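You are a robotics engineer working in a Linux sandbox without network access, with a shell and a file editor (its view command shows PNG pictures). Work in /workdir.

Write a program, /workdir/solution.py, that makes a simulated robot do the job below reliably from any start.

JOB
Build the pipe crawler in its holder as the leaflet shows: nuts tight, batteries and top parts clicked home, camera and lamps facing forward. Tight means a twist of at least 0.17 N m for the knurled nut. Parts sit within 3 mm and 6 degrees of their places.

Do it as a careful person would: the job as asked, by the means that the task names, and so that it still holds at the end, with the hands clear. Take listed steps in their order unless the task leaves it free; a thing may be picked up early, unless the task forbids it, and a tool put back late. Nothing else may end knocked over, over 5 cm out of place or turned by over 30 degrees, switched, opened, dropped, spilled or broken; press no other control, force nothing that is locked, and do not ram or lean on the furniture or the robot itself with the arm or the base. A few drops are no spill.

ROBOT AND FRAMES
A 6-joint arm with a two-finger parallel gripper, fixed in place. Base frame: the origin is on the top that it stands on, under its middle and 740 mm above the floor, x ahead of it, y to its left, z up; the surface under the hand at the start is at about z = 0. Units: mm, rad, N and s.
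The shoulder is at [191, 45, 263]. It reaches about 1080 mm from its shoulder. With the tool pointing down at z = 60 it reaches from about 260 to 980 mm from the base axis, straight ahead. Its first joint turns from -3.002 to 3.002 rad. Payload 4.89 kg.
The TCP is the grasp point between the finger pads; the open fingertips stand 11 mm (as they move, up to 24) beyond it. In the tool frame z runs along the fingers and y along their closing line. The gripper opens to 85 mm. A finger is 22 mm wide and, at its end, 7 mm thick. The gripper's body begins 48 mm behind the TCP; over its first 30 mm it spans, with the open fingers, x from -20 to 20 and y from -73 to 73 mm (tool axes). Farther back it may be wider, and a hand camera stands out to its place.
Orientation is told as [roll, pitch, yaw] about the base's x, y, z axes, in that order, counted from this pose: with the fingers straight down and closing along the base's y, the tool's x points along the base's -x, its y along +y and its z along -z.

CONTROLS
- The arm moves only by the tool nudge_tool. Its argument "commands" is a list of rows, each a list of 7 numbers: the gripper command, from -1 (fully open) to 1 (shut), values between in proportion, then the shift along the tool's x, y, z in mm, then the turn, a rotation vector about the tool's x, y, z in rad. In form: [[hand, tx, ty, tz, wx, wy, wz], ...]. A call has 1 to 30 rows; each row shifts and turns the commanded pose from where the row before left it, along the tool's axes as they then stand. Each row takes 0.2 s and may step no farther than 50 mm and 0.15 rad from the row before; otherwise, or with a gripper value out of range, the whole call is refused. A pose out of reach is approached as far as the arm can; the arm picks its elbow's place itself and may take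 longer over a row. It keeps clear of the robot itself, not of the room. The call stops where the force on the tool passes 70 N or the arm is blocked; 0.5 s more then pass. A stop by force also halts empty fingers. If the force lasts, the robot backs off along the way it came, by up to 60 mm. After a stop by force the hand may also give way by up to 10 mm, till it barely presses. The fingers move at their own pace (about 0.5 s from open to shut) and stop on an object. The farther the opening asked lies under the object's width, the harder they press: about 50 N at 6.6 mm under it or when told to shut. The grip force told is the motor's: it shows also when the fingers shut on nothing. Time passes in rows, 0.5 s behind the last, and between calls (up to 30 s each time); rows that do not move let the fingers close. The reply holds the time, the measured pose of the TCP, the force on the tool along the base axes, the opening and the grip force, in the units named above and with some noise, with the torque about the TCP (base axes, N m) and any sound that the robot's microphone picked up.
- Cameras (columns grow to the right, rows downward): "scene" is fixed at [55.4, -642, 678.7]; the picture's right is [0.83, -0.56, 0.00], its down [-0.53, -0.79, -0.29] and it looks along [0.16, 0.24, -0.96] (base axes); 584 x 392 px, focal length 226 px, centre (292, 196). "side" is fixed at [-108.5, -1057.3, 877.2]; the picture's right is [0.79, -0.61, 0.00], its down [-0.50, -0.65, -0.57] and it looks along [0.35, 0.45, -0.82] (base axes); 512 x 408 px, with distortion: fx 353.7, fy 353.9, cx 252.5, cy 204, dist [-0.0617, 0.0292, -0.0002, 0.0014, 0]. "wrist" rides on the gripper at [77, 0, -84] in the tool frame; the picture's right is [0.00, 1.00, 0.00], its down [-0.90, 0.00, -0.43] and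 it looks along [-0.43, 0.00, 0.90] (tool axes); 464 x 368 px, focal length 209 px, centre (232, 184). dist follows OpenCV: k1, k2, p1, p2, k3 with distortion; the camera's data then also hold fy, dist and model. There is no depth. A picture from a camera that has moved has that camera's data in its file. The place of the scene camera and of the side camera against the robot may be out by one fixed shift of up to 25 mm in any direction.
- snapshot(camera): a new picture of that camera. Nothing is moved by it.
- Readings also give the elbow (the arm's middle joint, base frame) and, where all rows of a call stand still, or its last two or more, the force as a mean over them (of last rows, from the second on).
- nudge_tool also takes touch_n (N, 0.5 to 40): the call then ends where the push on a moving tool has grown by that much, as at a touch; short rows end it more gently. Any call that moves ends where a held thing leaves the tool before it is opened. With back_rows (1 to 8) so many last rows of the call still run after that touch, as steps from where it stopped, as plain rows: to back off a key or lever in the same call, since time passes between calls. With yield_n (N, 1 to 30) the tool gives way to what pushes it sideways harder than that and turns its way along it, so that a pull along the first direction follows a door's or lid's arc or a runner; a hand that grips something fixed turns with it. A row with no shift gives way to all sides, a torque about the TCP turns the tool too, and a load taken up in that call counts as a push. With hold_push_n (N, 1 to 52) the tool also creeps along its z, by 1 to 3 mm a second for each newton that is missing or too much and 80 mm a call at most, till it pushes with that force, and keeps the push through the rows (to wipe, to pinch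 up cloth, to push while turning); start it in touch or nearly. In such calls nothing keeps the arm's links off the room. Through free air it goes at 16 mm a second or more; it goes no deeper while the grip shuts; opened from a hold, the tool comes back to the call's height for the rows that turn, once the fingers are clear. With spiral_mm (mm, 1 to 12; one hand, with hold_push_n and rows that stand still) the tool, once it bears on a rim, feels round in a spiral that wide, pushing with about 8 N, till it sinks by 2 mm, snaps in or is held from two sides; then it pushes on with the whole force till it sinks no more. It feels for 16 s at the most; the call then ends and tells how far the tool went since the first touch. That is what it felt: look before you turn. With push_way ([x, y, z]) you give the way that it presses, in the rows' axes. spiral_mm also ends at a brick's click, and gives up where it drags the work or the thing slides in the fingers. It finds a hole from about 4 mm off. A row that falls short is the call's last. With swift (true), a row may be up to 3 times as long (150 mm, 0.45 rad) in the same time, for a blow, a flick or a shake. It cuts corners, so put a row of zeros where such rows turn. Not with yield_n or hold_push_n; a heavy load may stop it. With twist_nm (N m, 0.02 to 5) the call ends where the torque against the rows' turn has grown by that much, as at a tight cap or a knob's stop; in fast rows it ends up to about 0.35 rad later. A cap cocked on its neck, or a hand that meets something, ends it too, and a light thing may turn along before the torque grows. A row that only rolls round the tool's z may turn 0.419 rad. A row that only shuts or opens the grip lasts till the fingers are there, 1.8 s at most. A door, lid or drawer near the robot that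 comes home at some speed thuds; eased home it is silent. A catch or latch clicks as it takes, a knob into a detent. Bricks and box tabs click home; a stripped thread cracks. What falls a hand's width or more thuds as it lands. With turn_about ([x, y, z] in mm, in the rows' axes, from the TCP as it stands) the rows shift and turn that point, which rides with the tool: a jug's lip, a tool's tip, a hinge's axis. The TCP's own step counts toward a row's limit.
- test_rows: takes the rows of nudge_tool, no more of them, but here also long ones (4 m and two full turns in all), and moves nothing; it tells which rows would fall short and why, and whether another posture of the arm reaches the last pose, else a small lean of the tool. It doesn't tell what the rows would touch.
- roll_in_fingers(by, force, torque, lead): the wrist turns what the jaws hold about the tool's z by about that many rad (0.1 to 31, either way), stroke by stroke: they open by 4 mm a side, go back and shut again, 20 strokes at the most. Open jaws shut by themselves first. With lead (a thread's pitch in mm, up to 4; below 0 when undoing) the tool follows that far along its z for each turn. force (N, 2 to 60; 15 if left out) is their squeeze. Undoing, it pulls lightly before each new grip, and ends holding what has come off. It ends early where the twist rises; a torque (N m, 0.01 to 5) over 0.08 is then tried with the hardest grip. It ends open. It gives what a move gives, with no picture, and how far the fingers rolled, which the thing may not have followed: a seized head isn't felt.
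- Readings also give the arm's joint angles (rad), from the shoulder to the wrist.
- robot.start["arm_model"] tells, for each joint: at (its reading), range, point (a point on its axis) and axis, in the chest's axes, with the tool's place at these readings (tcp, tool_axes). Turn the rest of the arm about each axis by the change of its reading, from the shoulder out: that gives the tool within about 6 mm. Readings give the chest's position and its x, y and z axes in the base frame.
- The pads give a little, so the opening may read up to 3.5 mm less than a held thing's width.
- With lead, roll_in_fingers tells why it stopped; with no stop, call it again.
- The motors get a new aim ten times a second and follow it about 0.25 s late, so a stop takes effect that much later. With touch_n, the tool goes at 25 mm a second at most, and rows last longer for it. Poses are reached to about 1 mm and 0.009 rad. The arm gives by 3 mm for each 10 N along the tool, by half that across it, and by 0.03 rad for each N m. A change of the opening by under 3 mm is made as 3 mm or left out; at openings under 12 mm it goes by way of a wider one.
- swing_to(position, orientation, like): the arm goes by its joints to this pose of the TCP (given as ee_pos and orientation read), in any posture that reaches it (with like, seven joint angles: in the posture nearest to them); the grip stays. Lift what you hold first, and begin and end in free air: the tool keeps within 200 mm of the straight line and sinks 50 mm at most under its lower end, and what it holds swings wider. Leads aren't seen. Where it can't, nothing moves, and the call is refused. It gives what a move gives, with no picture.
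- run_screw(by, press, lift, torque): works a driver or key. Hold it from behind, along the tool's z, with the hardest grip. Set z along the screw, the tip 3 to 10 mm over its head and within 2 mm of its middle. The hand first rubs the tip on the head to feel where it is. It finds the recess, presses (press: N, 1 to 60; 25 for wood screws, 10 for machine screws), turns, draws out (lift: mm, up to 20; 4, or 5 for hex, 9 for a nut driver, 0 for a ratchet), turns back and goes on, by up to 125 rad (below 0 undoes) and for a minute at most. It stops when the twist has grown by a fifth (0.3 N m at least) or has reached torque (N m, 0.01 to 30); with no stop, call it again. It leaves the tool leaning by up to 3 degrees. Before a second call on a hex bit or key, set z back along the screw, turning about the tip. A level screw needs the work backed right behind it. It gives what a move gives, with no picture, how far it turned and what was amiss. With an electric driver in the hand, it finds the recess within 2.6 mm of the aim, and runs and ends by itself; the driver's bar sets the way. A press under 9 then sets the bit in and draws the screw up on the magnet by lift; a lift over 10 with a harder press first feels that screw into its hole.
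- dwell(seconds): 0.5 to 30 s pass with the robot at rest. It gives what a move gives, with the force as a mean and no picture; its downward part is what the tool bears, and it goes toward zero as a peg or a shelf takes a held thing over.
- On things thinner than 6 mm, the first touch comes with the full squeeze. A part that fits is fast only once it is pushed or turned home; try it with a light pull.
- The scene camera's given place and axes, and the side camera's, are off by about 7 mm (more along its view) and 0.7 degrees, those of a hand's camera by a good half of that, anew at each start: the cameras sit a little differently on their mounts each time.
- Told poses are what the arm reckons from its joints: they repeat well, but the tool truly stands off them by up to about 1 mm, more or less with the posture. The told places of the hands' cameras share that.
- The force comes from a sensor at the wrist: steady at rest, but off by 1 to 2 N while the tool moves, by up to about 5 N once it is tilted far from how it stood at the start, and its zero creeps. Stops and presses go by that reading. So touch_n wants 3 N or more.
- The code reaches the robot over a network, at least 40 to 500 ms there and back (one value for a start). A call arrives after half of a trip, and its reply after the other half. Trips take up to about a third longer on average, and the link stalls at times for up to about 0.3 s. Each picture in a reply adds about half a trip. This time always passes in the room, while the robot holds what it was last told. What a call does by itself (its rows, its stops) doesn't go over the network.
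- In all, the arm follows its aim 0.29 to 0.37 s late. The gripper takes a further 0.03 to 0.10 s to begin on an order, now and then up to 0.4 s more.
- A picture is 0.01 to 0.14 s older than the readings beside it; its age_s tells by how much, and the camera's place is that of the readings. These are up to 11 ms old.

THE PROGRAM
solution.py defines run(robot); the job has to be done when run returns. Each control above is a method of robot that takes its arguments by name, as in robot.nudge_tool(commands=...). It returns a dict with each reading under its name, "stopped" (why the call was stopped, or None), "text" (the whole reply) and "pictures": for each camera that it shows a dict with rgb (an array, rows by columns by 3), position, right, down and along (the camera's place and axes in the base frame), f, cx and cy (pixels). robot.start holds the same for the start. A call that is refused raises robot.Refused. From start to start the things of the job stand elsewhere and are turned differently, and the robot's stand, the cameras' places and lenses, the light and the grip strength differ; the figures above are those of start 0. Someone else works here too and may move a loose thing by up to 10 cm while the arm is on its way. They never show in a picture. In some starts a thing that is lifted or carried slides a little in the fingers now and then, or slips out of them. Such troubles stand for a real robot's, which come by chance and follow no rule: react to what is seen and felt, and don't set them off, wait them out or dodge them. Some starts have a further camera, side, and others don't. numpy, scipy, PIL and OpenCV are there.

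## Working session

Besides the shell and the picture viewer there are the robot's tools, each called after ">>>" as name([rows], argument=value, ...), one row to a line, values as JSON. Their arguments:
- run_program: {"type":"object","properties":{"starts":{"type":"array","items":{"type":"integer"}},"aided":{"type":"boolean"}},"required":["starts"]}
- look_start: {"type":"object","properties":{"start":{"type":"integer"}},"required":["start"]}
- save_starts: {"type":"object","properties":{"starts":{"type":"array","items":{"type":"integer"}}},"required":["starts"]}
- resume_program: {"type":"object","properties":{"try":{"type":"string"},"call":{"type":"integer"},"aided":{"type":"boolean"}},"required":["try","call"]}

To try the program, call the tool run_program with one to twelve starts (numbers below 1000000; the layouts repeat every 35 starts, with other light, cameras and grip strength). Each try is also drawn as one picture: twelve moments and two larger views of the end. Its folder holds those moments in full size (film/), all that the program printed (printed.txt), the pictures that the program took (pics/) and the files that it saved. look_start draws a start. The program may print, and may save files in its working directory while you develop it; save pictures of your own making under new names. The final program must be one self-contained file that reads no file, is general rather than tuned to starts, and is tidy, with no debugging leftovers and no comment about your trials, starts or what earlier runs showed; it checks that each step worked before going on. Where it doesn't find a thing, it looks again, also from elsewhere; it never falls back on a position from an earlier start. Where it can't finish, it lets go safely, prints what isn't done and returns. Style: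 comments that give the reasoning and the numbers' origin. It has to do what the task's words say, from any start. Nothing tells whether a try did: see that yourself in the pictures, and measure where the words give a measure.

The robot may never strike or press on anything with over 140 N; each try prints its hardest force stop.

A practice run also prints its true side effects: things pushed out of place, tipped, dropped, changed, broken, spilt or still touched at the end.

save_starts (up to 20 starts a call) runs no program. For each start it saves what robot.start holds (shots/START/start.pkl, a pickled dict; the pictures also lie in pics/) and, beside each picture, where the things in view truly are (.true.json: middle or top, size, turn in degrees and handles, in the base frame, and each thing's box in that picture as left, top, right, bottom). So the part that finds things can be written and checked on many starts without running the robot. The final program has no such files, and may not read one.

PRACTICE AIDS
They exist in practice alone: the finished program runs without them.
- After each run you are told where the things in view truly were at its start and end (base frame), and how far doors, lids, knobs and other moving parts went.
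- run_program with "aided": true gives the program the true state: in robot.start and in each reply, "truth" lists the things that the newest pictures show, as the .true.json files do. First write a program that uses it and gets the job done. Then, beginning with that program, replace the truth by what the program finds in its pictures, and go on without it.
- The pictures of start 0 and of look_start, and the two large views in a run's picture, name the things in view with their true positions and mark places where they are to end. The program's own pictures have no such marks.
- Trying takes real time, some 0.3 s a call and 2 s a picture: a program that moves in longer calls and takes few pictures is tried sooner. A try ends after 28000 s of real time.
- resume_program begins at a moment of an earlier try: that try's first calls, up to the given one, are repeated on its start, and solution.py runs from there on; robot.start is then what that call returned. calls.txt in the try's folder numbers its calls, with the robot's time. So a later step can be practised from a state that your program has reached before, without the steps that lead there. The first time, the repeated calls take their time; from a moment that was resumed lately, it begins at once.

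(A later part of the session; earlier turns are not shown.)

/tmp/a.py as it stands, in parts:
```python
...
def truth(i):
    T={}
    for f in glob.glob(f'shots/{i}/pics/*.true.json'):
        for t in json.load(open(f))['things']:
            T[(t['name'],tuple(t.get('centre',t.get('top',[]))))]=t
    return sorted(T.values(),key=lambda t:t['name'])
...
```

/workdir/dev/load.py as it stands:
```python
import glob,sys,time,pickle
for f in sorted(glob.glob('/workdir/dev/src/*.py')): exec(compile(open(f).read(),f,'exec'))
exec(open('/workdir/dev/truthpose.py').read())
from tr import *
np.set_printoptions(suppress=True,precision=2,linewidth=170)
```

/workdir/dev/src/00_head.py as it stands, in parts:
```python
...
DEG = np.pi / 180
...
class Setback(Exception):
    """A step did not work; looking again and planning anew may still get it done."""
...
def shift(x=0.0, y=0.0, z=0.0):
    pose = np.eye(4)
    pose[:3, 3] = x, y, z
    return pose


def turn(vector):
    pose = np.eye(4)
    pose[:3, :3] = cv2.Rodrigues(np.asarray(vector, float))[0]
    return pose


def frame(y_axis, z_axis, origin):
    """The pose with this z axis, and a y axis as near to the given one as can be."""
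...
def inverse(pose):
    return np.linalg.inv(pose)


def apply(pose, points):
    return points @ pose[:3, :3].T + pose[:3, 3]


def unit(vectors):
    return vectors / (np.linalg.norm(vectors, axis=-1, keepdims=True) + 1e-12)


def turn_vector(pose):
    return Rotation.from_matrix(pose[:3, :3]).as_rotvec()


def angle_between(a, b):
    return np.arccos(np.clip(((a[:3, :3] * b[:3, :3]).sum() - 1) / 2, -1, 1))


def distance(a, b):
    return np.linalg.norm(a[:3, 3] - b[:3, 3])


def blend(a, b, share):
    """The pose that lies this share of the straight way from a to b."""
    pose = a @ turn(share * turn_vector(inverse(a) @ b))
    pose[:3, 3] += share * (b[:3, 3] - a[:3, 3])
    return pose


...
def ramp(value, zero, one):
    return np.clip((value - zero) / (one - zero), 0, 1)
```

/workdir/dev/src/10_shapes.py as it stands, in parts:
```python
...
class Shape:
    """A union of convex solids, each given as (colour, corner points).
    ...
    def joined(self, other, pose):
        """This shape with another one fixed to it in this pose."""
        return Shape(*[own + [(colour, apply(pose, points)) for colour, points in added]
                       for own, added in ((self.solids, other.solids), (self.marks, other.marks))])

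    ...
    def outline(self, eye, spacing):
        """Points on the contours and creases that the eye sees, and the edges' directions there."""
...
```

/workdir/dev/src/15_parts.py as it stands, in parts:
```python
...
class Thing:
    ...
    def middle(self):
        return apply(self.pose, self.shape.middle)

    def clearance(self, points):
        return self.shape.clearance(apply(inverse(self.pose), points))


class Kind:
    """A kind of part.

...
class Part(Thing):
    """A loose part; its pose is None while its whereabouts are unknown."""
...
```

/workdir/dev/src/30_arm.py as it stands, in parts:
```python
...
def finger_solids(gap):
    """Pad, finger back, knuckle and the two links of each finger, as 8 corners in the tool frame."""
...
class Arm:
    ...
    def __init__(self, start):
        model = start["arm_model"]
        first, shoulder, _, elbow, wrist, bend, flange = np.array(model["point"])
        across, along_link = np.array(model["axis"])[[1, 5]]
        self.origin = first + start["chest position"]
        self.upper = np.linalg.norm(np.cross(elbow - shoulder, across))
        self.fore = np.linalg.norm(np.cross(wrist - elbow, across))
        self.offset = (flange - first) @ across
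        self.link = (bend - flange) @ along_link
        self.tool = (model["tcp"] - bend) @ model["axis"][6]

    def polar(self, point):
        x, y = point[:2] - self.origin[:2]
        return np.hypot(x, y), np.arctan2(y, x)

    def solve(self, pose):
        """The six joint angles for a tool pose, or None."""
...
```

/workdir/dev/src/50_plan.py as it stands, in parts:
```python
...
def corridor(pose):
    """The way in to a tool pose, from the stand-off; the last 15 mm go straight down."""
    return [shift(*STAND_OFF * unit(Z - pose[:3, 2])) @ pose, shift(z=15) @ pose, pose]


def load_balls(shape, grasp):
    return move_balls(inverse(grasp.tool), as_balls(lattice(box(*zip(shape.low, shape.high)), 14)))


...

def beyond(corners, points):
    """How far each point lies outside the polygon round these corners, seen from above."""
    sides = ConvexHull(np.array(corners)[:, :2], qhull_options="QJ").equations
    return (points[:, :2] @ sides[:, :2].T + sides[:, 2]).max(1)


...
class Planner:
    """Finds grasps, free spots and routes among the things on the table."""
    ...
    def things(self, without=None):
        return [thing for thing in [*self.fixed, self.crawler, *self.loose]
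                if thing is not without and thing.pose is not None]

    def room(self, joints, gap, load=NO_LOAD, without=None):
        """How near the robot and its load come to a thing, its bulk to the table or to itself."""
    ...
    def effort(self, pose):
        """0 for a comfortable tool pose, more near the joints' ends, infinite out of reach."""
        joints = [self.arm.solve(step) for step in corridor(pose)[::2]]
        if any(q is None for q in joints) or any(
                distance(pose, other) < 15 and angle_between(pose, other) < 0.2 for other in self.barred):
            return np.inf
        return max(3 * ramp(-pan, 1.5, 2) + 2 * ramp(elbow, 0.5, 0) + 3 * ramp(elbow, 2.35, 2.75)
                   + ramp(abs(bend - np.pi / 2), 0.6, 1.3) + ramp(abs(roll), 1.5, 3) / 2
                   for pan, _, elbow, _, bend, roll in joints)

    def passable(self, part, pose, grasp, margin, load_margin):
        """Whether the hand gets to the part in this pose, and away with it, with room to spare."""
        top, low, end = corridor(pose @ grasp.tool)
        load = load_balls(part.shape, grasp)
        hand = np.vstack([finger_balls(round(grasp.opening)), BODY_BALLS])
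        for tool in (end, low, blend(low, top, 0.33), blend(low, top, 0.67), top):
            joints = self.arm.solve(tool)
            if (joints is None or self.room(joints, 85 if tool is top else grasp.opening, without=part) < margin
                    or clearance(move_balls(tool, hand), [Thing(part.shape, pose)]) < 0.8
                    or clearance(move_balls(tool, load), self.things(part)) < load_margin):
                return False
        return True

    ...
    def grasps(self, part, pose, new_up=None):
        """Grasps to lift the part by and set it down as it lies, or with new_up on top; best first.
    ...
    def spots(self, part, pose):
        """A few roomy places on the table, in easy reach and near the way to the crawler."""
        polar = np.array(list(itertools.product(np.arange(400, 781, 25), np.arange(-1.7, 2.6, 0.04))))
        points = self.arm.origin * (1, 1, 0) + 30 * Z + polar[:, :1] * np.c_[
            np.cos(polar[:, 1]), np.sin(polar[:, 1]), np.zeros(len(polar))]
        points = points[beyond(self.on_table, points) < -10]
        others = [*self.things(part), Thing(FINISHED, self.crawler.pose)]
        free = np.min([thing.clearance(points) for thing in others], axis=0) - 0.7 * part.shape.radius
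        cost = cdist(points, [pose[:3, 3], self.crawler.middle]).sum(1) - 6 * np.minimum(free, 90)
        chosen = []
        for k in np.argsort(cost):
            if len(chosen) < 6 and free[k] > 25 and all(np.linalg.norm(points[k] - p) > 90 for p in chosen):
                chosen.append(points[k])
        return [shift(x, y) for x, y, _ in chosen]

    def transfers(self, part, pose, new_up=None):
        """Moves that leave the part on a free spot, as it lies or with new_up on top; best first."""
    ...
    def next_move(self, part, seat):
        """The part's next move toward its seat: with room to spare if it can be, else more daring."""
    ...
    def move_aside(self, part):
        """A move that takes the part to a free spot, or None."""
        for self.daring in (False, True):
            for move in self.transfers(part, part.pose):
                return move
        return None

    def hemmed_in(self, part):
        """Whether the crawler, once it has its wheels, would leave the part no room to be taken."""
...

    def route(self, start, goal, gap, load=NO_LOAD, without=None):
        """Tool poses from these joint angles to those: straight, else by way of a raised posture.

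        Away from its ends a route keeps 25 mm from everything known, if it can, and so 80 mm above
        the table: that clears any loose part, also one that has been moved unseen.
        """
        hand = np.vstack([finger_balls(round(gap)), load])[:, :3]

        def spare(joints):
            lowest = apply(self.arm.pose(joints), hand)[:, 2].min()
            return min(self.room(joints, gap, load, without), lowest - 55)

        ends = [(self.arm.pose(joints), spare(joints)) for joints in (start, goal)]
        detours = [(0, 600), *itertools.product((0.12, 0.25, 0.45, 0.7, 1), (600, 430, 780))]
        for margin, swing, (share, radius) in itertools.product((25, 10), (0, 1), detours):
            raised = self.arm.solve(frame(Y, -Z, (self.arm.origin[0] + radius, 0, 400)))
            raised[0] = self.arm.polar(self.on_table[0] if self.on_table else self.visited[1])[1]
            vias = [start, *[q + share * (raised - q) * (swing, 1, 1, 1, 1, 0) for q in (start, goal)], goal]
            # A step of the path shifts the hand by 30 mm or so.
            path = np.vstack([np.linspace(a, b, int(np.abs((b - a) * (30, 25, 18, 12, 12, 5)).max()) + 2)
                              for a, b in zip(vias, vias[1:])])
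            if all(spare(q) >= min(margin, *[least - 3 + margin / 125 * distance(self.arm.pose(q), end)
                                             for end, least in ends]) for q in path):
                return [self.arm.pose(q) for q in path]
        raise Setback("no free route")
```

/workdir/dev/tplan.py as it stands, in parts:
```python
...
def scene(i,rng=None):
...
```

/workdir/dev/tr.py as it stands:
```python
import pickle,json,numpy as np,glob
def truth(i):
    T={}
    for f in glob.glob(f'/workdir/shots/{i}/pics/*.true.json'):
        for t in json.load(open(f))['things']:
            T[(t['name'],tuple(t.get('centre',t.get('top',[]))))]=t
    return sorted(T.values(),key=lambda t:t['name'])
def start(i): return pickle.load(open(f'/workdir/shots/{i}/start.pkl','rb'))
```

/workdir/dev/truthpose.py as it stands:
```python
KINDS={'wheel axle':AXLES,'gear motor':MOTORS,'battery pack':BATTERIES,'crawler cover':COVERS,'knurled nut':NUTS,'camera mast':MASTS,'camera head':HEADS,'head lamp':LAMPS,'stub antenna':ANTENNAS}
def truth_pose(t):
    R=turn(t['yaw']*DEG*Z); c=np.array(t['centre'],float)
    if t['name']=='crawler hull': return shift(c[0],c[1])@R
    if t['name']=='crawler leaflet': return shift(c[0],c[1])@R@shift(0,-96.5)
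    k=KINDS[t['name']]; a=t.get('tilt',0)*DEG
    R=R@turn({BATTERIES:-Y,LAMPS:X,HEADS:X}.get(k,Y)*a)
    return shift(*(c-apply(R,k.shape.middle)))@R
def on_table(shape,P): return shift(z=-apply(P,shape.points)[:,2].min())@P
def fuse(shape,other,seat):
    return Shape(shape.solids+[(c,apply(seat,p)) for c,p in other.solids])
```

```bash
cd /workdir/dev; export OMP_NUM_THREADS=1; cat > tdbg.py <<'EOF'
import sys; a=sys.argv; sys.argv=a[:1]
exec(open('tplan.py').read().split("if __name__")[0])
P,s=scene(int(a[1])); k=[x for n,x in KINDS.items() if a[2] in n][0]
part=[p for p in P.loose if p.kind is k][0]
print('spots',[x[:2,3].round() for x in P.spots(part,part.pose)], apply(inverse(P.crawler.pose),part.middle), apply(inverse(P.fixed[1].pose),part.middle))
for P.daring in (False,True):
    print(len(list(P.grasps(part,part.pose))), len(list(P.transfers(part,part.pose))))
EOF
python3 tdbg.py 4 cover
```

```text
spots [] [289.91 224.86  17.  ] [424.26  40.14  17.  ]
12 0
72 0
```

```bash
cd /workdir/dev; export OMP_NUM_THREADS=1; python3 - <<'EOF'
s=open('src/50_plan.py').read()
s=s.replace("axis=0) - 0.7 * part.shape.radius\n","axis=0) - part.shape.radius / 3\n").replace("6 * np.minimum(free, 90)","6 * np.minimum(free, 70 + part.shape.radius)").replace("if len(chosen) < 6 and free[k] > 25 and all(np.linalg.norm(points[k] - p) > 90 for p in chosen):","if len(chosen) < 8 and free[k] > 30 and all(np.linalg.norm(points[k] - p) > 70 for p in chosen):")
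open('src/50_plan.py','w').write(s)
EOF
(for k in 2 3 4; do timeout 500 python3 tplan.py "range(35)" $k; done > /tmp/a.txt & (python3 tplan.py "[4]";for k in 5 6 7; do timeout 500 python3 tplan.py "range(35)" $k; done) > /tmp/b.txt; wait); head -1 /tmp/b.txt; cat /tmp/a.txt /tmp/b.txt | grep -v "no hull" | wc -l; cat /tmp/a.txt /tmp/b.txt| grep -E "FAIL|ROUTE|daring"
```

```text
4 9.7s 1113321133222 []
139
10 7.9s 1113311233232 ['daring head lamp']
25 5.7s 1113212223223 ['daring head lamp']
6 6.5s 1212211232332 ['daring wheel axle']
10 4.3s 1112311222332 ['daring head lamp']
12 6.6s 1223212123323 ['daring head lamp']
12 6.0s 1223212123223 ['daring head lamp']
10 7.9s 1113311233333 ['daring head lamp']
12 4.9s 1213212122223 ['daring head lamp']
25 6.9s 1113212233223 ['daring head lamp']
33 7.0s 1122311232322 ['daring camera mast']
10 7.8s 1113311232243 ['daring head lamp']
20 11.3s 1113321122223 ['aside gear motor True', 'daring cover']
```

```bash
cd /workdir; ls dev dev/src; wc -l dev/src/*
```

```text
dev:
lib0.py
load.py
m2.py
m3.py
measure.py
mont.py
src
t1.py
t2.py
t3.py
t4.py
tdbg.py
tdbg2.py
tplan.py
tr.py
truthpose.py

dev/src:
00_head.py
10_shapes.py
15_parts.py
30_arm.py
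50_plan.py
   89 dev/src/00_head.py
  137 dev/src/10_shapes.py
   86 dev/src/15_parts.py
  121 dev/src/30_arm.py
  243 dev/src/50_plan.py
  676 total
```

```bash
cd /workdir/dev; cat > src/35_fit.py <<'EOF'
# ------------------------------------------------------------------- fitting shapes to pictures

# How far a pose may be out before a fit: shifts along and turns about x, y and z.
ON_TABLE = np.array([30, 30, 0.3, 0.01, 0.01, 0.5])
IN_FINGERS = np.array([3, 0.5, 3, 0.005, 0.1, 0.005])       # tool axes: only along the pads
MOUNTING = np.array([4, 4, 4, 0.008, 0.008, 0.008])         # as given for the hand camera


@functools.lru_cache(maxsize=None)
def gripper_shape(gap):
    """What the hand camera sees of the gripper, widened by 1.5 mm to take in its blurred rim."""
    solids = [*finger_solids(gap), box(24, 36, (-90, -50))]
    return Shape([(BLACK, (solid[:, None] + box(1.5, 1.5, 1.5)).reshape(-1, 3)) for solid in solids])


def screw(pose, motion, axes):
    """The pose, shifted along and turned about the axes of a frame."""
    return axes @ shift(*motion[:3]) @ turn(motion[3:]) @ inverse(axes) @ pose


def camera_pose(picture):
    pose = shift(*picture["position"])
    pose[:3, :3] = np.c_[picture["right"], picture["down"], picture["along"]]
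    return pose


class View:
    """A picture with its camera's pose, and the parts of the robot that may be in it."""

    def __init__(self, picture, error=np.eye(4), robot=()):
        self.told = camera_pose(picture)
        self.pose = self.told @ error
        self.robot = list(robot)
        self.rgb = picture["rgb"].astype(np.float32)
        self.size = np.array(self.rgb.shape[1::-1])
        # The given centre counts from the first pixel's corner, not from its middle.
        self.focal, self.centre = picture["f"], np.array([picture["cx"], picture["cy"]]) - 0.5

    @property
    def eye(self):
        return self.pose[:3, 3]

    def project(self, points):
        local = (points - self.eye) @ self.pose[:3, :3]
        return local[..., :2] / np.maximum(local[..., 2:], 1) * self.focal + self.centre

    def rays(self, pixels):
        """Through each pixel, one step of depth long."""
        return np.c_[(pixels - self.centre) / self.focal, np.ones(len(pixels))] @ self.pose[:3, :3].T

    def depth(self, points):
        return (points - self.eye) @ self.pose[:3, 2]

    def frames(self, pixels):
        return np.all((pixels > 2) & (pixels < self.size - 3), axis=-1)

    def nearest(self, pixels, things):
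        """The depth at which each pixel meets the robot or one of the things."""
        rays, depth = self.rays(pixels), np.full(len(pixels), np.inf)
        for thing in [*self.robot, *things]:
            near = np.linalg.norm(np.cross(unit(rays), thing.middle - self.eye), axis=1) < thing.shape.radius
            if near.any():
                depth[near] = np.minimum(depth[near], thing.hit(self.eye, rays[near])[0])
        return depth

    def sees(self, points, things=()):
        pixels = self.project(points)
        return self.frames(pixels) & (self.depth(points) > 20) & (self.depth(points) < self.nearest(pixels, things))

    @staticmethod
    def sample(image, pixels):
        """The image's values at an array of (column, row) pairs, with two leading axes."""
        return cv2.remap(image, pixels.astype(np.float32), None, cv2.INTER_LINEAR, borderMode=cv2.BORDER_REPLICATE)

    def edges(self, thing, reach, others):
        """Pairs points of the thing's outline with the picture's edges up to reach pixels away.

        Gives the points, the change of their pixel across the edge for each mm that they move,
        how many pixels they miss the edge by, and how sure that edge is (0 to 1).
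        """
        mm_per_pixel = np.linalg.norm(thing.middle - self.eye) / self.focal
        points, ways = thing.shape.outline(apply(inverse(thing.pose), self.eye),
                                           max(2 * mm_per_pixel, thing.shape.radius / 30))
        points, ways = apply(thing.pose, points), ways @ thing.pose[:3, :3].T
        seen = self.sees(points, others)
        if not seen.any():
            return np.zeros((0, 3)), np.zeros((0, 3)), np.zeros(0), np.zeros(0)
        points, pixels = points[seen], self.project(points[seen])
        along = unit(self.project(points + 0.1 * ways[seen]) - pixels)
        across = along[:, ::-1] * (1, -1)
        steps = np.arange(-reach - 1, reach + 1.01, 0.25)
        line = pixels[:, None] + steps[:, None] * across[:, None]
        profile = sum(self.sample(self.rgb, line + k * along[:, None]) for k in (-1, 0, 1)) / 3
        contrast = np.linalg.norm(profile[:, 6:] - profile[:, :-6], axis=2)
        before, here, after = contrast[:, :-2], contrast[:, 1:-1], contrast[:, 2:]
        # A strong edge wins, but only up to a point: a nearer one of fair contrast goes first.
        merit = np.sqrt(here) * (here >= after) * (here > before) * np.exp(-(steps[4:-4] / reach) ** 2)
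        best = np.arange(len(points)), merit.argmax(1)
        misses = steps[4:-4][best[1]] + (before - after)[best] / 8 / np.minimum(
            (before - 2 * here + after)[best], -1e-3)
        slopes = np.c_[across * self.focal, -(across * (pixels - self.centre)).sum(1)] @ self.pose[:3, :3].T
        sureness = ramp(here[best], 6, 20) * (merit[best] > 0)
        return points, slopes / self.depth(points)[:, None], np.clip(misses, -reach, reach), sureness


def fit(thing, views, slack=ON_TABLE, axes=np.eye(4), others=(), reaches=(4, 2.5, 1.5, 1.5), mounting=None):
    """Moves the thing till its outline lies on the pictures' edges; gives the share that does.

    With a mounting slack, the camera's place on the hand is corrected along with it.
    """
    axes = frame(axes[:3, 1], axes[:3, 2], thing.middle)
    prior = np.r_[slack, np.full(6, 1e-6) if mounting is None else mounting] ** -2.0
    moved, share = np.zeros(12), 0.0
    for reach in reaches:
        rows = []
        for view in views:
            points, slopes, misses, sureness = view.edges(thing, reach, others)
            rates = [np.c_[slopes @ at[:3, :3], np.cross(points - at[:3, 3], slopes) @ at[:3, :3]]
                     for at in (axes, view.pose)]
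            # Neighbouring points err alike, by about half a pixel: a view counts as 40 points at most.
            rows.append(np.c_[rates[0], -rates[1], misses, sureness, 4 * sureness * 40 / max(len(points), 40)])
        rows = np.vstack(rows)
        if len(rows) < 8:
            return 0.0
        rates, (misses, sureness, weights), step = rows[:, :12], rows[:, 12:].T, np.zeros(12)
        for width in (reach, reach / 2, reach / 3):
            weighted = rates.T * weights / (1 + ((misses - rates @ step) / width) ** 2) ** 2
            step = np.linalg.solve(weighted @ rates + np.diag(prior), weighted @ misses - prior * moved)
        moved += step
        thing.pose, axes = screw(thing.pose, step[:6], axes), shift(*axes[:3, :3] @ step[:3]) @ axes
        if mounting is not None:
            for view in views:
                view.pose = screw(view.pose, step[6:], view.pose)
        share = np.mean(sureness * np.exp(-(misses - rates @ step) ** 2))
    return share


EOF
cat > src/55_hand.py <<'EOF'
# --------------------------------------------------------------------------------------- moving

def paced(poses, step=46.0):
    """One pose for each row, along the line through these poses, with a gentle start and end."""
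    marks = np.cumsum([0] + [max(distance(a, b) / step, angle_between(a, b) / 0.14, 1e-9)
                             for a, b in zip(poses, poses[1:])])
    for count in itertools.count(1):
        sizes = np.minimum(1, 0.4 * np.minimum(np.arange(count) + 1, count - np.arange(count)))
        if sizes.sum() >= marks[-1]:
            break
    places = np.interp(np.cumsum(sizes) / sizes.sum() * marks[-1], marks, np.arange(len(poses)))
    legs = np.minimum(places.astype(int), len(poses) - 2)
    return [blend(poses[leg], poses[leg + 1], place - leg) for leg, place in zip(legs, places)]


class Hand:
    """Moves the tool along poses, and keeps the newest readings."""

    def __init__(self, robot):
        self.robot = robot
        self.opening, self.aim = 85.0, None
        self.read(robot.start)

    def read(self, reply):
        self.reply, self.gap = reply, reply["finger_gap"]
        self.joints = np.delete(reply["joint angles"], 2)       # the third of the seven is idle
        self.pose = shift(*reply["ee_pos"])
        self.pose[:3, :3] = Rotation.from_euler("xyz", reply["orientation"]).as_matrix() * (-1, 1, -1)
        # Rows count from the robot's aim, which it does not tell. What was last asked for and what
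        # it reads are each within half a millimetre of that; their mean is nearer still.
        near = self.aim is not None and distance(self.aim, self.pose) < 1.5 and (
            angle_between(self.aim, self.pose) < 0.012)
        self.aim = blend(self.aim, self.pose, 0.5) if near else self.pose

    def rows(self, poses, **options):
        """Runs one row for each pose; tells whether nothing stopped it."""
        for first in range(0, len(poses), 30):
            steps = [inverse(a) @ b for a, b in itertools.pairwise([self.aim, *poses[first:first + 30]])]
            if np.linalg.norm(steps[0][:3, 3]) > 49.9 or angle_between(steps[0], np.eye(4)) > 0.149:
                return False
            self.aim = poses[first + len(steps) - 1]
            self.read(self.robot.nudge_tool(
                commands=[[1 - self.opening / 42.5, *step[:3, 3].tolist(), *turn_vector(step).tolist()]
                          for step in steps], **options))
            if self.reply["stopped"]:
                return False
        return True

    def go(self, *poses, step=46.0):
        """Through free air. The still row at the end lets the arm catch up before a picture."""
        if not self.rows(paced([self.aim, *poses], step) + [poses[-1]]) or distance(self.pose, poses[-1]) > 8:
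            raise Setback(f"the arm did not get there ({self.reply['stopped']})")

    def feel(self, *poses, force, step=5.0):
        """Slowly, ready to stop at a touch; tells whether it did."""
        return not self.rows(paced([self.aim, *poses], step), touch_n=force)

    def grip(self, opening):
        self.opening = float(np.clip(opening, 0, 85))
        self.rows([self.aim])

    def press(self, force, seconds=1.0, **options):
        """Pushes along the tool with this force; tells whether something clicked."""
        self.rows([self.aim] * round(seconds / 0.2), hold_push_n=force, **options)
        return self.heard("click")

    def heard(self, sound):
        return sound in self.reply["text"].lower()


EOF
python3 - <<'EOF'
s=open('src/15_parts.py').read()
s=s.replace('''        return self.shape.clearance(apply(inverse(self.pose), points))
''','''        return self.shape.clearance(apply(inverse(self.pose), points))

    def hit(self, eye, rays):
        return self.shape.hit(apply(inverse(self.pose), eye), rays @ self.pose[:3, :3])
''')
open('src/15_parts.py','w').write(s)
s=open('src/50_plan.py').read()
s=s.replace('''    def route(self''','''    def viewpoint(self, point, away, facing=None):
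        """A free tool pose that points at a place from so far away, or None.

        The camera is to be on the side that facing names, if any. It leans only to gain reach.
        """
        outward = unit((point - self.arm.origin) * (1, 1, 0))
        options = []
        for lean, yaw in itertools.product((0, -15, 15, 30, 45), range(0, 360, 30)):
            pose = (shift(*point) @ turn(lean * DEG * np.cross(outward, Z)) @ turn(yaw * DEG * Z)
                    @ frame(np.cross(Z, outward), -Z, away * Z))
            joints = self.arm.solve(pose)
            if joints is not None:
                wish = -outward if facing is None else facing
                options.append((strain(joints) + abs(lean) / 20 - 2 * wish @ pose[:3, 0], pose, joints))
        return next((pose for _, pose, joints in sorted(options, key=lambda option: option[0])
                     if self.room(joints, 85) > 20), None)

    def route(self''')
a=s.index("        return max(3 * ramp(-pan"); b=s.index("    def passable")
s=s[:a]+"        return max(strain(q) for q in joints)\n\n"+s[b:]
s=s.replace('''        """0 for a comfortable tool pose, more near the joints' ends, infinite out of reach."""''','''        """The greatest strain on the way in to a tool pose; infinite where it can't be done."""''')
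s=s.replace('''def beyond(''','''def strain(joints):
    """0 in a comfortable posture; more near the stand's pole, stretched, folded or twisted."""
    pan, _, elbow, _, bend, roll = joints
    return (3 * ramp(-pan, 1.5, 2) + 2 * ramp(elbow, 0.5, 0) + 3 * ramp(elbow, 2.35, 2.75)
            + ramp(abs(bend - np.pi / 2), 0.6, 1.3) + ramp(abs(roll), 1.5, 3) / 2)


def beyond(''')
open('src/50_plan.py','w').write(s)
EOF
cat > tfit.py <<'EOF'
exec(open('load.py').read())
PP=pickle.load(open('/workdir/runs/004_start0/pics.pkl','rb'))
def mk(p,err=np.eye(4)):
    T=shift(*p['ee'][0]); T[:3,:3]=p['ee'][1]; return View(p,err,[Thing(gripper_shape(85),T)])
T=truth(0); V=[mk(p) for p in PP[:7]]
h=Thing(HULL,shift(272,-518)@turn(-89*DEG*Z)); t0=time.time()
print(fit(h,V,reaches=(8,6,4,2.5,1.5,1.5),mounting=MOUNTING),h.pose[:3,3],time.time()-t0); err=inverse(V[0].told)@V[0].pose; print(err[:3,3],turn_vector(err)*1000)
for j,n in enumerate(['axle','motor','battery','lamp','cover','mast','nut','head ','antenna']):
    V=[mk(p,err) for p in PP[7*j+7:7*j+14]]
    c=[t for t in T if n.strip() in t['name'] and (n!='head ' or 'camera' in t['name'])]
    t=min(c,key=lambda t:np.linalg.norm(V[0].project(np.array(t['centre']))-[232,130])); k=KINDS[t['name']]; P0=on_table(k.shape,truth_pose(t)); out=[]
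    for v in V:
        p=Part(k,shift(1,-1)@P0); q=fit(p,[v]); E=p.pose@inverse(P0); out.append('%.2f(%.1f %.1f %.0f)'%(q,*(p.middle-apply(P0,k.shape.middle))[:2],turn_vector(E)[2]/DEG))
    print(n.ljust(8),*out)
EOF
OMP_NUM_THREADS=1 python3 tfit.py
```

```text
0.7907379811793205 [ 269.57 -518.92   -0.01] 0.1077573299407959
[ 0.11  0.14 -2.99] [1.8  6.29 3.62]
axle     0.73(0.1 1.6 0) 0.69(0.1 1.3 0) 0.78(-0.0 1.3 -0) 0.72(0.2 1.3 0) 0.76(0.2 1.5 -0) 0.69(0.1 1.2 0) 0.75(-0.0 1.5 -0)
motor    0.76(-0.1 1.2 -1) 0.85(-0.3 1.0 -1) 0.87(0.3 0.9 -1) 0.76(0.5 1.2 -1) 0.80(0.2 1.2 -1) 0.87(0.1 1.3 -1) 0.83(-0.0 1.3 -1)
battery  0.74(-0.7 0.6 -1) 0.82(-0.4 0.7 -1) 0.75(-0.5 0.7 -0) 0.84(-0.4 0.9 -1) 0.83(-0.5 0.9 -1) 0.85(-0.7 0.9 -1) 0.64(-0.1 0.6 1)
lamp     0.86(-0.9 0.9 -0) 0.82(-0.8 0.9 0) 0.87(-1.0 0.8 0) 0.85(-0.9 1.0 0) 0.80(-0.9 1.1 -0) 0.79(-0.8 1.3 1) 0.83(-1.1 1.3 0)
cover    0.91(-1.0 0.6 -1) 0.90(-1.1 0.4 -1) 0.86(-1.1 0.3 -1) 0.82(-0.8 0.6 -1) 0.81(-1.0 0.4 -1) 0.88(-1.4 0.4 -1) 0.88(-0.9 0.2 -1)
mast     0.65(-1.3 0.3 1) 0.61(-0.8 0.6 -1) 0.69(-0.6 0.5 0) 0.58(-0.4 0.5 -0) 0.64(-0.1 1.1 0) 0.52(0.4 1.0 1) 0.68(-0.5 1.3 0)
nut      0.77(-0.6 0.7 -5) 0.86(-0.5 0.6 -2) 0.83(-0.4 0.7 -1) 0.87(-0.3 0.8 2) 0.87(-0.5 0.6 3) 0.84(-0.4 0.7 3) 0.91(-0.3 0.8 -0)
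head     0.82(-0.8 1.0 -0) 0.75(-0.7 0.6 -1) 0.76(-0.4 0.7 -0) 0.87(-0.3 1.0 -1) 0.44(0.7 0.6 1) 0.48(1.1 -0.1 -1) 0.82(-0.3 1.4 -0)
antenna  0.70(-1.2 0.1 -0) 0.75(-0.9 -0.2 -1) 0.72(-1.1 -0.0 -0) 0.73(-1.2 -0.1 -0) 0.71(-0.7 -0.0 -0) 0.74(-0.8 0.0 -1) 0.72(-1.0 0.1 -1)
```

```bash
cd /workdir/dev; cat > src/60_job.py <<'EOF'
# -------------------------------------------------------------------------------------- the job

class Builder:
    def __init__(self, robot):
        self.robot, self.hand, self.arm = robot, Hand(robot), Arm(robot.start)
        self.plan = Planner(self.arm, self.hand.pose)
        self.crawler = self.plan.crawler
        self.seated = []            # (kind, seat) of what has been fitted
        self.views = []
        self.camera_in_tool = inverse(self.hand.pose) @ camera_pose(robot.start["pictures"]["wrist"])
        self.camera_error = np.eye(4)

    # ------------------------------------------------------------------------------ looking

    def look(self):
        picture = self.robot.snapshot(camera="wrist")["pictures"]["wrist"]
        tool = camera_pose(picture) @ inverse(self.camera_in_tool)
        view = View(picture, self.camera_error,
                    [Thing(gripper_shape(round(self.hand.gap)), tool), Thing(STAND, np.eye(4))])
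        view.tool = tool
        self.views.append(view)
        return view

    def travel(self, pose, part=None, grasp=None):
        """Through free air, with the part in the fingers or else with them wide open."""
        goal = self.arm.solve(pose)
        if goal is None:
            raise Setback("out of reach")
        if part is None:
            self.hand.opening = 85
        load = NO_LOAD if part is None else load_balls(part.shape, grasp)
        self.hand.go(*self.plan.route(self.hand.joints, goal, max(self.hand.gap, self.hand.opening), load, part), pose)

    def look_at(self, point, away, facing=None):
        pose = self.plan.viewpoint(point, away, facing)
        if pose is None:
            return None
        self.travel(pose)
        return self.look()

    def survey(self):
        self.find_hull()
        hull = self.crawler.pose
        self.plan.on_table = list(apply(hull, np.vstack([np.zeros(3), box(250, 230, 0)])))
        for side in BOTH:
            for camera in sorted(BOTH, key=lambda s: s * hull[:3, 0] @ hull[:3, 3]):
                pose = hull @ shift(z=320) @ turn(side * 20 * DEG * X) @ frame(-camera * Y, -Z, np.zeros(3))
                if self.arm.solve(pose) is not None:
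                    self.travel(pose)
                    self.look()
                    break
        self.find_obstacles()
        for facing in (X, Y, -X, -Y):
            self.look_at(apply(hull, HULL_TOP * Z), 120, hull[:3, :3] @ facing)
        self.calibrate(self.views[-4:])
        for x, y in ((-135, 130), (-380, 130), (-380, -160), (-135, -160), (135, -160), (380, -160), (380, 130), (135, 130)):
            self.plan.visited.append(apply(hull, np.array([x, y, 0])))
            self.look_at(self.plan.visited[-1], 230)
        self.calibrate(self.views)
        self.find_parts()
        self.plan.on_table += [part.middle for part in self.plan.loose if part.pose is not None]

    def calibrate(self, views):
        """Finds the hull's pose and the camera's true place on the hand together."""
        hull = Thing(HULL, self.crawler.pose)
        fit(hull, views, reaches=(8, 6, 4, 2.5, 1.5, 1.5), mounting=MOUNTING)
        self.camera_error = inverse(views[0].told) @ views[0].pose
        self.crawler.pose = hull.pose
        for view in self.views:
            view.pose = view.told @ self.camera_error

    def built(self):
        """The crawler's pieces so far, each as a thing of its own."""
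        return [Thing(HULL_IN_HOLDER, self.crawler.pose),
                *[Thing(kind.shape, self.crawler.pose @ seat) for kind, seat in self.seated]]

    def measure_crawler(self, views, others=()):
        """The hull has play in its holder and the cover on the hull: whichever is on top counts."""
        pieces = self.built()
        base = next((piece for piece in pieces if piece.shape is COVER), Thing(HULL, self.crawler.pose))
        before = base.pose
        share = fit(base, views, (1, 1, 0.3, 0.002, 0.002, 0.01), others=[
            *others, *[piece for piece in pieces[1:] if piece is not base]], reaches=(3, 2, 1.5))
        if share > 0.5:
            self.crawler.pose = base.pose @ inverse(before) @ self.crawler.pose

    def measure_held(self, part, grasp, view, others):
        """The tool's pose in the frame of the part, as the picture shows it in the fingers."""
        held = Thing(part.shape, view.tool @ inverse(grasp.tool))
        share = fit(held, [view], IN_FINGERS, view.tool, others, reaches=(6, 4, 2.5, 1.5))
        return inverse(held.pose) @ view.tool, share

    # ----------------------------------------------------------------------------- handling

    def approach(self, part, next_move):
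        """Goes to the stand-off for the part's next move, till a look from there bears it out."""
        for _ in range(5):
            move = next_move()
            if move is None:
                raise Setback(f"no way to take the {part.kind.name}")
            self.travel(corridor(move.source @ move.grasp.tool)[0])
            planned = part.pose
            self.locate(part)
            source = part.pose @ inverse(planned) @ move.source
            if (distance(source, move.source) < 15 and angle_between(source, move.source) < 0.3
                    and self.plan.passable(part, source, move.grasp, 1.5, -10)):
                return move._replace(source=source)
        raise Setback(f"the {part.kind.name} is not where it was seen")

    def take(self, part, move):
        hand, (top, low, end) = self.hand, corridor(move.source @ move.grasp.tool)
        hand.opening = move.grasp.opening
        if hand.feel(top, low, end, force=8) and distance(hand.pose, end) > 3:
            hand.go(top)
            raise Setback(f"something is in the way at the {part.kind.name}")
        hand.grip(0)
        if not -5 < hand.gap - move.grasp.width < 4:
            hand.grip(move.grasp.opening)
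            hand.go(low, top)
            raise Setback(f"the fingers missed the {part.kind.name}")
        hand.go(low, top, step=25)

    def let_go(self, opening):
        self.hand.grip(opening)
        self.hand.go(*corridor(self.hand.pose)[1::-1], step=25)

    def set_down(self, part, move):
        hand, end = self.hand, move.target @ move.grasp.tool
        self.travel(corridor(end)[0], part, move.grasp)
        self.measure_held(part, move.grasp, self.look(), ())
        hand.go(shift(z=15) @ end, shift(z=8) @ end, step=25)
        if not hand.feel(shift(z=-5) @ end, force=4, step=1.5):
            raise Setback("no table under the part")
        part.pose = move.target
        self.let_go(min(move.grasp.opening, hand.gap + 16))

    def fit_in(self, part, move, seat):
        hand, kind = self.hand, part.kind
        twin = inverse(self.crawler.pose @ seat) @ move.target
        self.travel(corridor(move.target @ move.grasp.tool)[0], part, move.grasp)
        view = self.look()
        tool, _ = self.measure_held(part, move.grasp, view, ())
        self.measure_crawler([view], [Thing(part.shape, view.tool @ inverse(tool))])
        end = self.crawler.pose @ seat @ twin @ move.grasp.tool
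        self.end = end
        hand.go(shift(z=kind.entry + 5) @ end, step=20)
        hand.feel(shift(z=-2) @ end, force=4, step=1.5)
        if kind.joint == "weight":
            if hand.pose[2, 3] - end[2, 3] > 1.5:
                hand.press(10, spiral_mm=3)
        elif kind.joint == "click":
            if not hand.press(45, spiral_mm=3):
                hand.press(52)
        else:
            hand.press(8, spiral_mm=2)
            for _ in range(4):
                hand.read(self.robot.roll_in_fingers(by=31, force=15, torque=0.25, lead=1.0))
                if hand.pose[2, 3] - end[2, 3] < 1:
                    break
            hand.opening = hand.gap
        self.let_go(move.grasp.width + 8)
        self.plan.loose.remove(part)
        self.seated.append((kind, seat))
        self.crawler.shape = self.crawler.shape.joined(kind.shape, seat)
        hand.grip(85)
        self.look()

    def install(self, kind, seat):
        for _ in range(6):
            part = min((part for part in self.plan.loose if part.kind is kind),
                       key=lambda part: distance(part.pose, self.crawler.pose @ seat))
            try:
                move = self.approach(part, lambda: self.plan.next_move(part, self.crawler.pose @ seat))
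                self.take(part, move)
                if move.seats:
                    return self.fit_in(part, move, seat)
                self.set_down(part, move)
            except Setback as setback:
                print("setback:", setback)
                if self.hand.opening == 0:
                    self.let_go(self.hand.gap + 12)
        raise Setback(f"gave up on the {kind.name}")

    def build(self):
        self.survey()
        for part in [part for part in self.plan.loose if self.plan.hemmed_in(part)]:
            move = self.approach(part, lambda: self.plan.move_aside(part))
            self.take(part, move)
            self.set_down(part, move)
        for kind, seat in STEPS:
            self.install(kind, seat)


def run(robot):
    Builder(robot).build()
EOF
cat > spy.py <<'EOF'


# ======================= dev only
import pickle, time, traceback
np.set_printoptions(suppress=True, precision=2, linewidth=200)
LOG = []; CTX = {'b': None, 'tag': '', 'truth': {}}
def note_truth(r):
    for t in r.get('truth') or []:
        if t['name'] in ('crawler hull', 'crawler leaflet'): CTX['truth'][t['name']] = t
class Spy:
    def __init__(s, r): s.r = r; s.start = r.start; s.Refused = r.Refused; s.n = 0; note_truth(r.start)
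    def __getattr__(s, name):
        def call(**k):
            o = getattr(s.r, name)(**k); s.n += 1; b = CTX['b']
            if name == 'snapshot':
                note_truth(o); CTX['last'] = o.get('truth')
                p = dict(o['pictures'][k['camera']]); p.update(name=CTX['tag'], n=s.n, gap=b.hand.gap, ee=b.hand.pose, truth=o.get('truth'), err=b.camera_error, crawler=b.crawler.pose,
                    seated=len(b.seated), loose=[(x.kind.name, x.pose) for x in b.plan.loose], cam=k['camera']); LOG.append(p)
            elif name != 'test_rows':
                opts = {a: v for a, v in k.items() if a != 'commands'}
                lines = [l for l in o['text'].split('\n') if l.split(':')[0] not in ('t', 'ee_pos', 'orientation', 'contact_force', 'moment', 'finger_gap', 'finger_force', 'joint angles', 'elbow', 'chest position', 'chest axes', 'mean force', 'truth')]
                txt = ' | '.join(lines).replace('the force on the tool changed by as much as was asked', 'TOUCH')
                if (opts and 'touch_n' not in opts) or o['stopped'] or 'sound' in txt or 'heard' in txt or VERBOSE:
                    e = getattr(b, 'end', None); d = (np.array(o['ee_pos']) - e[:3, 3]) if e is not None else np.zeros(3)
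                    print(f"   #{s.n} t={o['t']} {name[:5]} {opts} d={(d if abs(d).max() < 60 else np.array(o['ee_pos'])).round(1)} F={o['contact_force']} gap={o['finger_gap']} {txt[:TXT]}")
            return o
        return call
VERBOSE = False; TXT = 330
def traced(name, show=None):
    old = getattr(Builder, name)
    def new(self, *a, **k):
        tag = CTX['tag']; CTX['tag'] = name + ''.join(' ' + x.kind.name for x in a if isinstance(x, Part)); before = self.crawler.pose
        try: out = old(self, *a, **k)
        finally: CTX['tag'] = tag
        if show: print(f"#{self.robot.n} t={self.hand.reply['t']:.0f} {name}", *show(self, out, before, *a))
        return out
    setattr(Builder, name, new)
def dpose(a, b):
    E = inverse(a) @ b; return f"{E[:3, 3].round(1)} {(turn_vector(E) / DEG).round(1)}"
def run(robot):
    b = CTX['b'] = Builder(Spy(robot)); t0 = time.process_time()
    try: b.build()
    except Exception: print(traceback.format_exc()[-1500:])
    print('cpu', round(time.process_time() - t0), 'pics', len(LOG))
    pickle.dump(dict(start=robot.start, pics=LOG), open('pics.pkl', 'wb'))
traced('survey'); traced('locate')
traced('calibrate', lambda s, o, c, *a: (dpose(np.eye(4), s.camera_error), 'hull', s.crawler.pose[:3, 3]))
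traced('take', lambda s, o, c, p, m: (p.kind.name, 'seat' if m.seats else 'move', 'gap', s.hand.gap, 'of', m.grasp.width, 'lean %.0f' % (np.arccos(-s.hand.pose[2, 2].clip(-1, 1)) / DEG), 'r %.0f' % s.arm.polar(p.middle)[0], 'DARING' * s.plan.daring))
traced('set_down'); traced('fit_in')
traced('measure_held', lambda s, o, c, p, g, *a: (dpose(np.eye(4), inverse(o[0]) @ g.tool), 'share %.2f' % o[1]))
traced('measure_crawler', lambda s, o, c, *a: (dpose(c, s.crawler.pose),))
EOF
cat > stub.py <<'EOF'
def _find_hull(self):
    if 'crawler hull' not in CTX['truth']: self.look()
    self.crawler.pose = truth_pose(CTX['truth']['crawler hull'])
def _find_obstacles(self):
    t = CTX['truth'].get('crawler leaflet'); L = truth_pose(t) if t else self.crawler.pose @ shift(-150, 190)
    self.plan.fixed += [Thing(LEAFLET, L), Thing(WALL, L), Thing(BIN, self.crawler.pose @ shift(570, 330))]
def _find_parts(self):
    seen = {}
    for T in [self.robot.start['truth']] + [p['truth'] for p in LOG]:
        for t in T or []:
            if t['name'] in KINDS: seen[t['name'], tuple(np.round(np.array(t['centre']) / 3))] = t
    for t in seen.values():
        k = KINDS[t['name']]; p = Part(k, on_table(k.shape, truth_pose(t)))
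        if all(np.linalg.norm(p.middle - q.middle) > 15 for q in self.plan.loose): self.plan.loose.append(p)
    print(len(self.plan.loose), 'parts')
def _locate(self, part):
    view = self.look(); before = part.pose
    ts = [t for t in CTX['last'] if KINDS.get(t['name']) is part.kind]
    t = min(ts, key=lambda t: np.linalg.norm(t['centre'] - part.middle))
    P = truth_pose(t); P = min((P @ w for w in part.kind.twins), key=lambda p: angle_between(p, before))
    if np.linalg.norm(t['centre'] - part.middle) > 3 or angle_between(P, before) > .1: print('   truth differs', dpose(before, P), t); part.pose = on_table(part.shape, P)
    q = fit(part, [view], ON_TABLE * (1, 1, 1, 1, 1, 1e-3 if part.kind is NUTS else 1))
    print(f'   locate {part.kind.name} share {q:.2f} vs truth', (part.middle - t['centre']).round(1), 'tilt', t['tilt'])
Builder.find_hull = _find_hull; Builder.find_obstacles = _find_obstacles; Builder.find_parts = _find_parts; Builder.locate = _locate
EOF
cat > build.sh <<'EOF'
#!/bin/bash
# build.sh final | dev | stub
cd /workdir/dev
case $1 in
 final) cat src/*.py > ../solution.py;;
 dev) cat src/*.py spy.py > ../solution.py;;
 stub) cat src/*.py truthpose.py stub.py spy.py > ../solution.py;;
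esac
python3 -c "exec(open('/workdir/solution.py').read())" && wc -l ../solution.py
EOF
chmod +x build.sh; sed -i 's/^VERBOSE = False/VERBOSE = False/' spy.py; ./build.sh stub; python3 --version
```

```text
1189 ../solution.py
Python 3.13.15
```

>>> run_program(starts=[0], aided=true)

```text
start 0: the program ran to its end; ended at 71 s after 32 calls; force stops 0; side effects: none; picture: runs/007_start0/film.png
truly, at the start (base frame, mm): wheel axle middle [282.0, -315.0, 33.0], turned -26.0 degrees; wheel axle middle [280.0, -129.0, 33.0], turned -43.0 degrees; gear motor middle [404.0, -204.0, 19.0], turned -112.0 degrees; crawler cover middle [442.0, -757.0, 18.0], turned 70.0 degrees; battery pack middle [162.0, -249.0, 12.0], turned 12.0 degrees; knurled nut middle [256.0, -716.0, 8.0], turned -70.0 degrees; battery pack middle [398.0, -365.0, 12.0], turned -35.0 degrees; knurled nut middle [206.0, -747.0, 8.0], turned 58.0 degrees; camera mast middle [296.0, -809.0, 12.0], turned -97.0 degrees; camera head middle [186.0, -633.0, 16.0], turned 47.0 degrees; head lamp middle [391.0, -500.0, 10.0], turned -178.0 degrees; head lamp middle [376.0, -590.0, 10.0], turned 89.0 degrees; stub antenna middle [80.0, -965.0, 8.0], turned 138.0 degrees; crawler hull middle [270.0, -520.0, 52.0], turned -90.0 degrees; crawler leaflet middle [565.0, -300.0, 133.0], turned -88.0 degrees
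truly, at the end (base frame, mm): wheel axle middle [282.0, -315.0, 33.0], turned -26.0 degrees; wheel axle middle [280.0, -129.0, 33.0], turned -43.0 degrees; gear motor middle [404.0, -204.0, 19.0], turned -112.0 degrees; crawler cover middle [442.0, -757.0, 18.0], turned 70.0 degrees; battery pack middle [162.0, -249.0, 12.0], turned 12.0 degrees; knurled nut middle [256.0, -716.0, 8.0], turned -70.0 degrees; battery pack middle [398.0, -365.0, 12.0], turned -35.0 degrees; knurled nut middle [206.0, -747.0, 8.0], turned 58.0 degrees; camera mast middle [296.0, -809.0, 12.0], turned -97.0 degrees; camera head middle [190.0, -649.0, 16.0], turned 56.0 degrees; head lamp middle [391.0, -500.0, 10.0], turned -178.0 degrees; head lamp middle [376.0, -590.0, 10.0], turned 89.0 degrees; stub antenna middle [80.0, -965.0, 8.0], turned 138.0 degrees; crawler hull middle [270.0, -520.0, 52.0], turned -90.0 degrees
#13 t=33 calibrate [ 0.4  0.1 -3.2] [0.1 0.3 0.1] hull [ 269.66 -518.92   -0.02]
#27 t=57 calibrate [-0.5 -0.7 -2.7] [-0.1  0.6 -0.1] hull [ 269.62 -518.96   -0.14]
13 parts
   locate camera head share 0.83 vs truth [-0.5  1.1 -0.1] tilt 90
   #32 t=70.3 nudge {} d=[0. 0. 0.] F=[-0.2, -0.3, -0.9] gap=0.0 joints allow a turn about the tool's z of: [3.84, -2.094] | stopped in row 7: the held thing left the tool; the commanded pose is now the measured one
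Traceback (most recent call last):
  File "solution.py", line 1180, in run
    try: b.build()
         ~~~~~~~^^
  File "solution.py", line 1096, in build
    self.take(part, move)
    ~~~~~~~~~^^^^^^^^^^^^
  File "solution.py", line 1171, in new
    try: out = old(self, *a, **k)
               ~~~^^^^^^^^^^^^^^^
  File "solution.py", line 1029, in take
    hand.go(low, top, step=25)
    ~~~~~~~^^^^^^^^^^^^^^^^^^^
  File "solution.py", line 890, in go
    raise Setback(f"the arm did not get there ({self.reply['stopped']})")
<run_path>.Setback: the arm did not get there (stopped in row 7: the held thing left the tool; the commanded pose is now the measured one)

cpu 1 pics 14
```

```bash
cd /workdir/runs/007_start0; ls . film; tail -7 calls.txt | cut -c1-420
```

```text
.:
calls.txt
film
film.png
pics
pics.pkl
printed.txt
solution.py

film:
00_0s.png
01_7s.png
02_14s.png
03_21s.png
04_28s.png
05_36s.png
06_36s.png
07_44s.png
08_51s.png
09_57s.png
10_66s.png
11_71s.png
26 57.2 s nudge_tool
27 57.6 s snapshot
28 60.8 s nudge_tool
29 61.2 s snapshot
30 66.2 s nudge_tool
31 68.3 s nudge_tool
32 70.3 s nudge_tool
```

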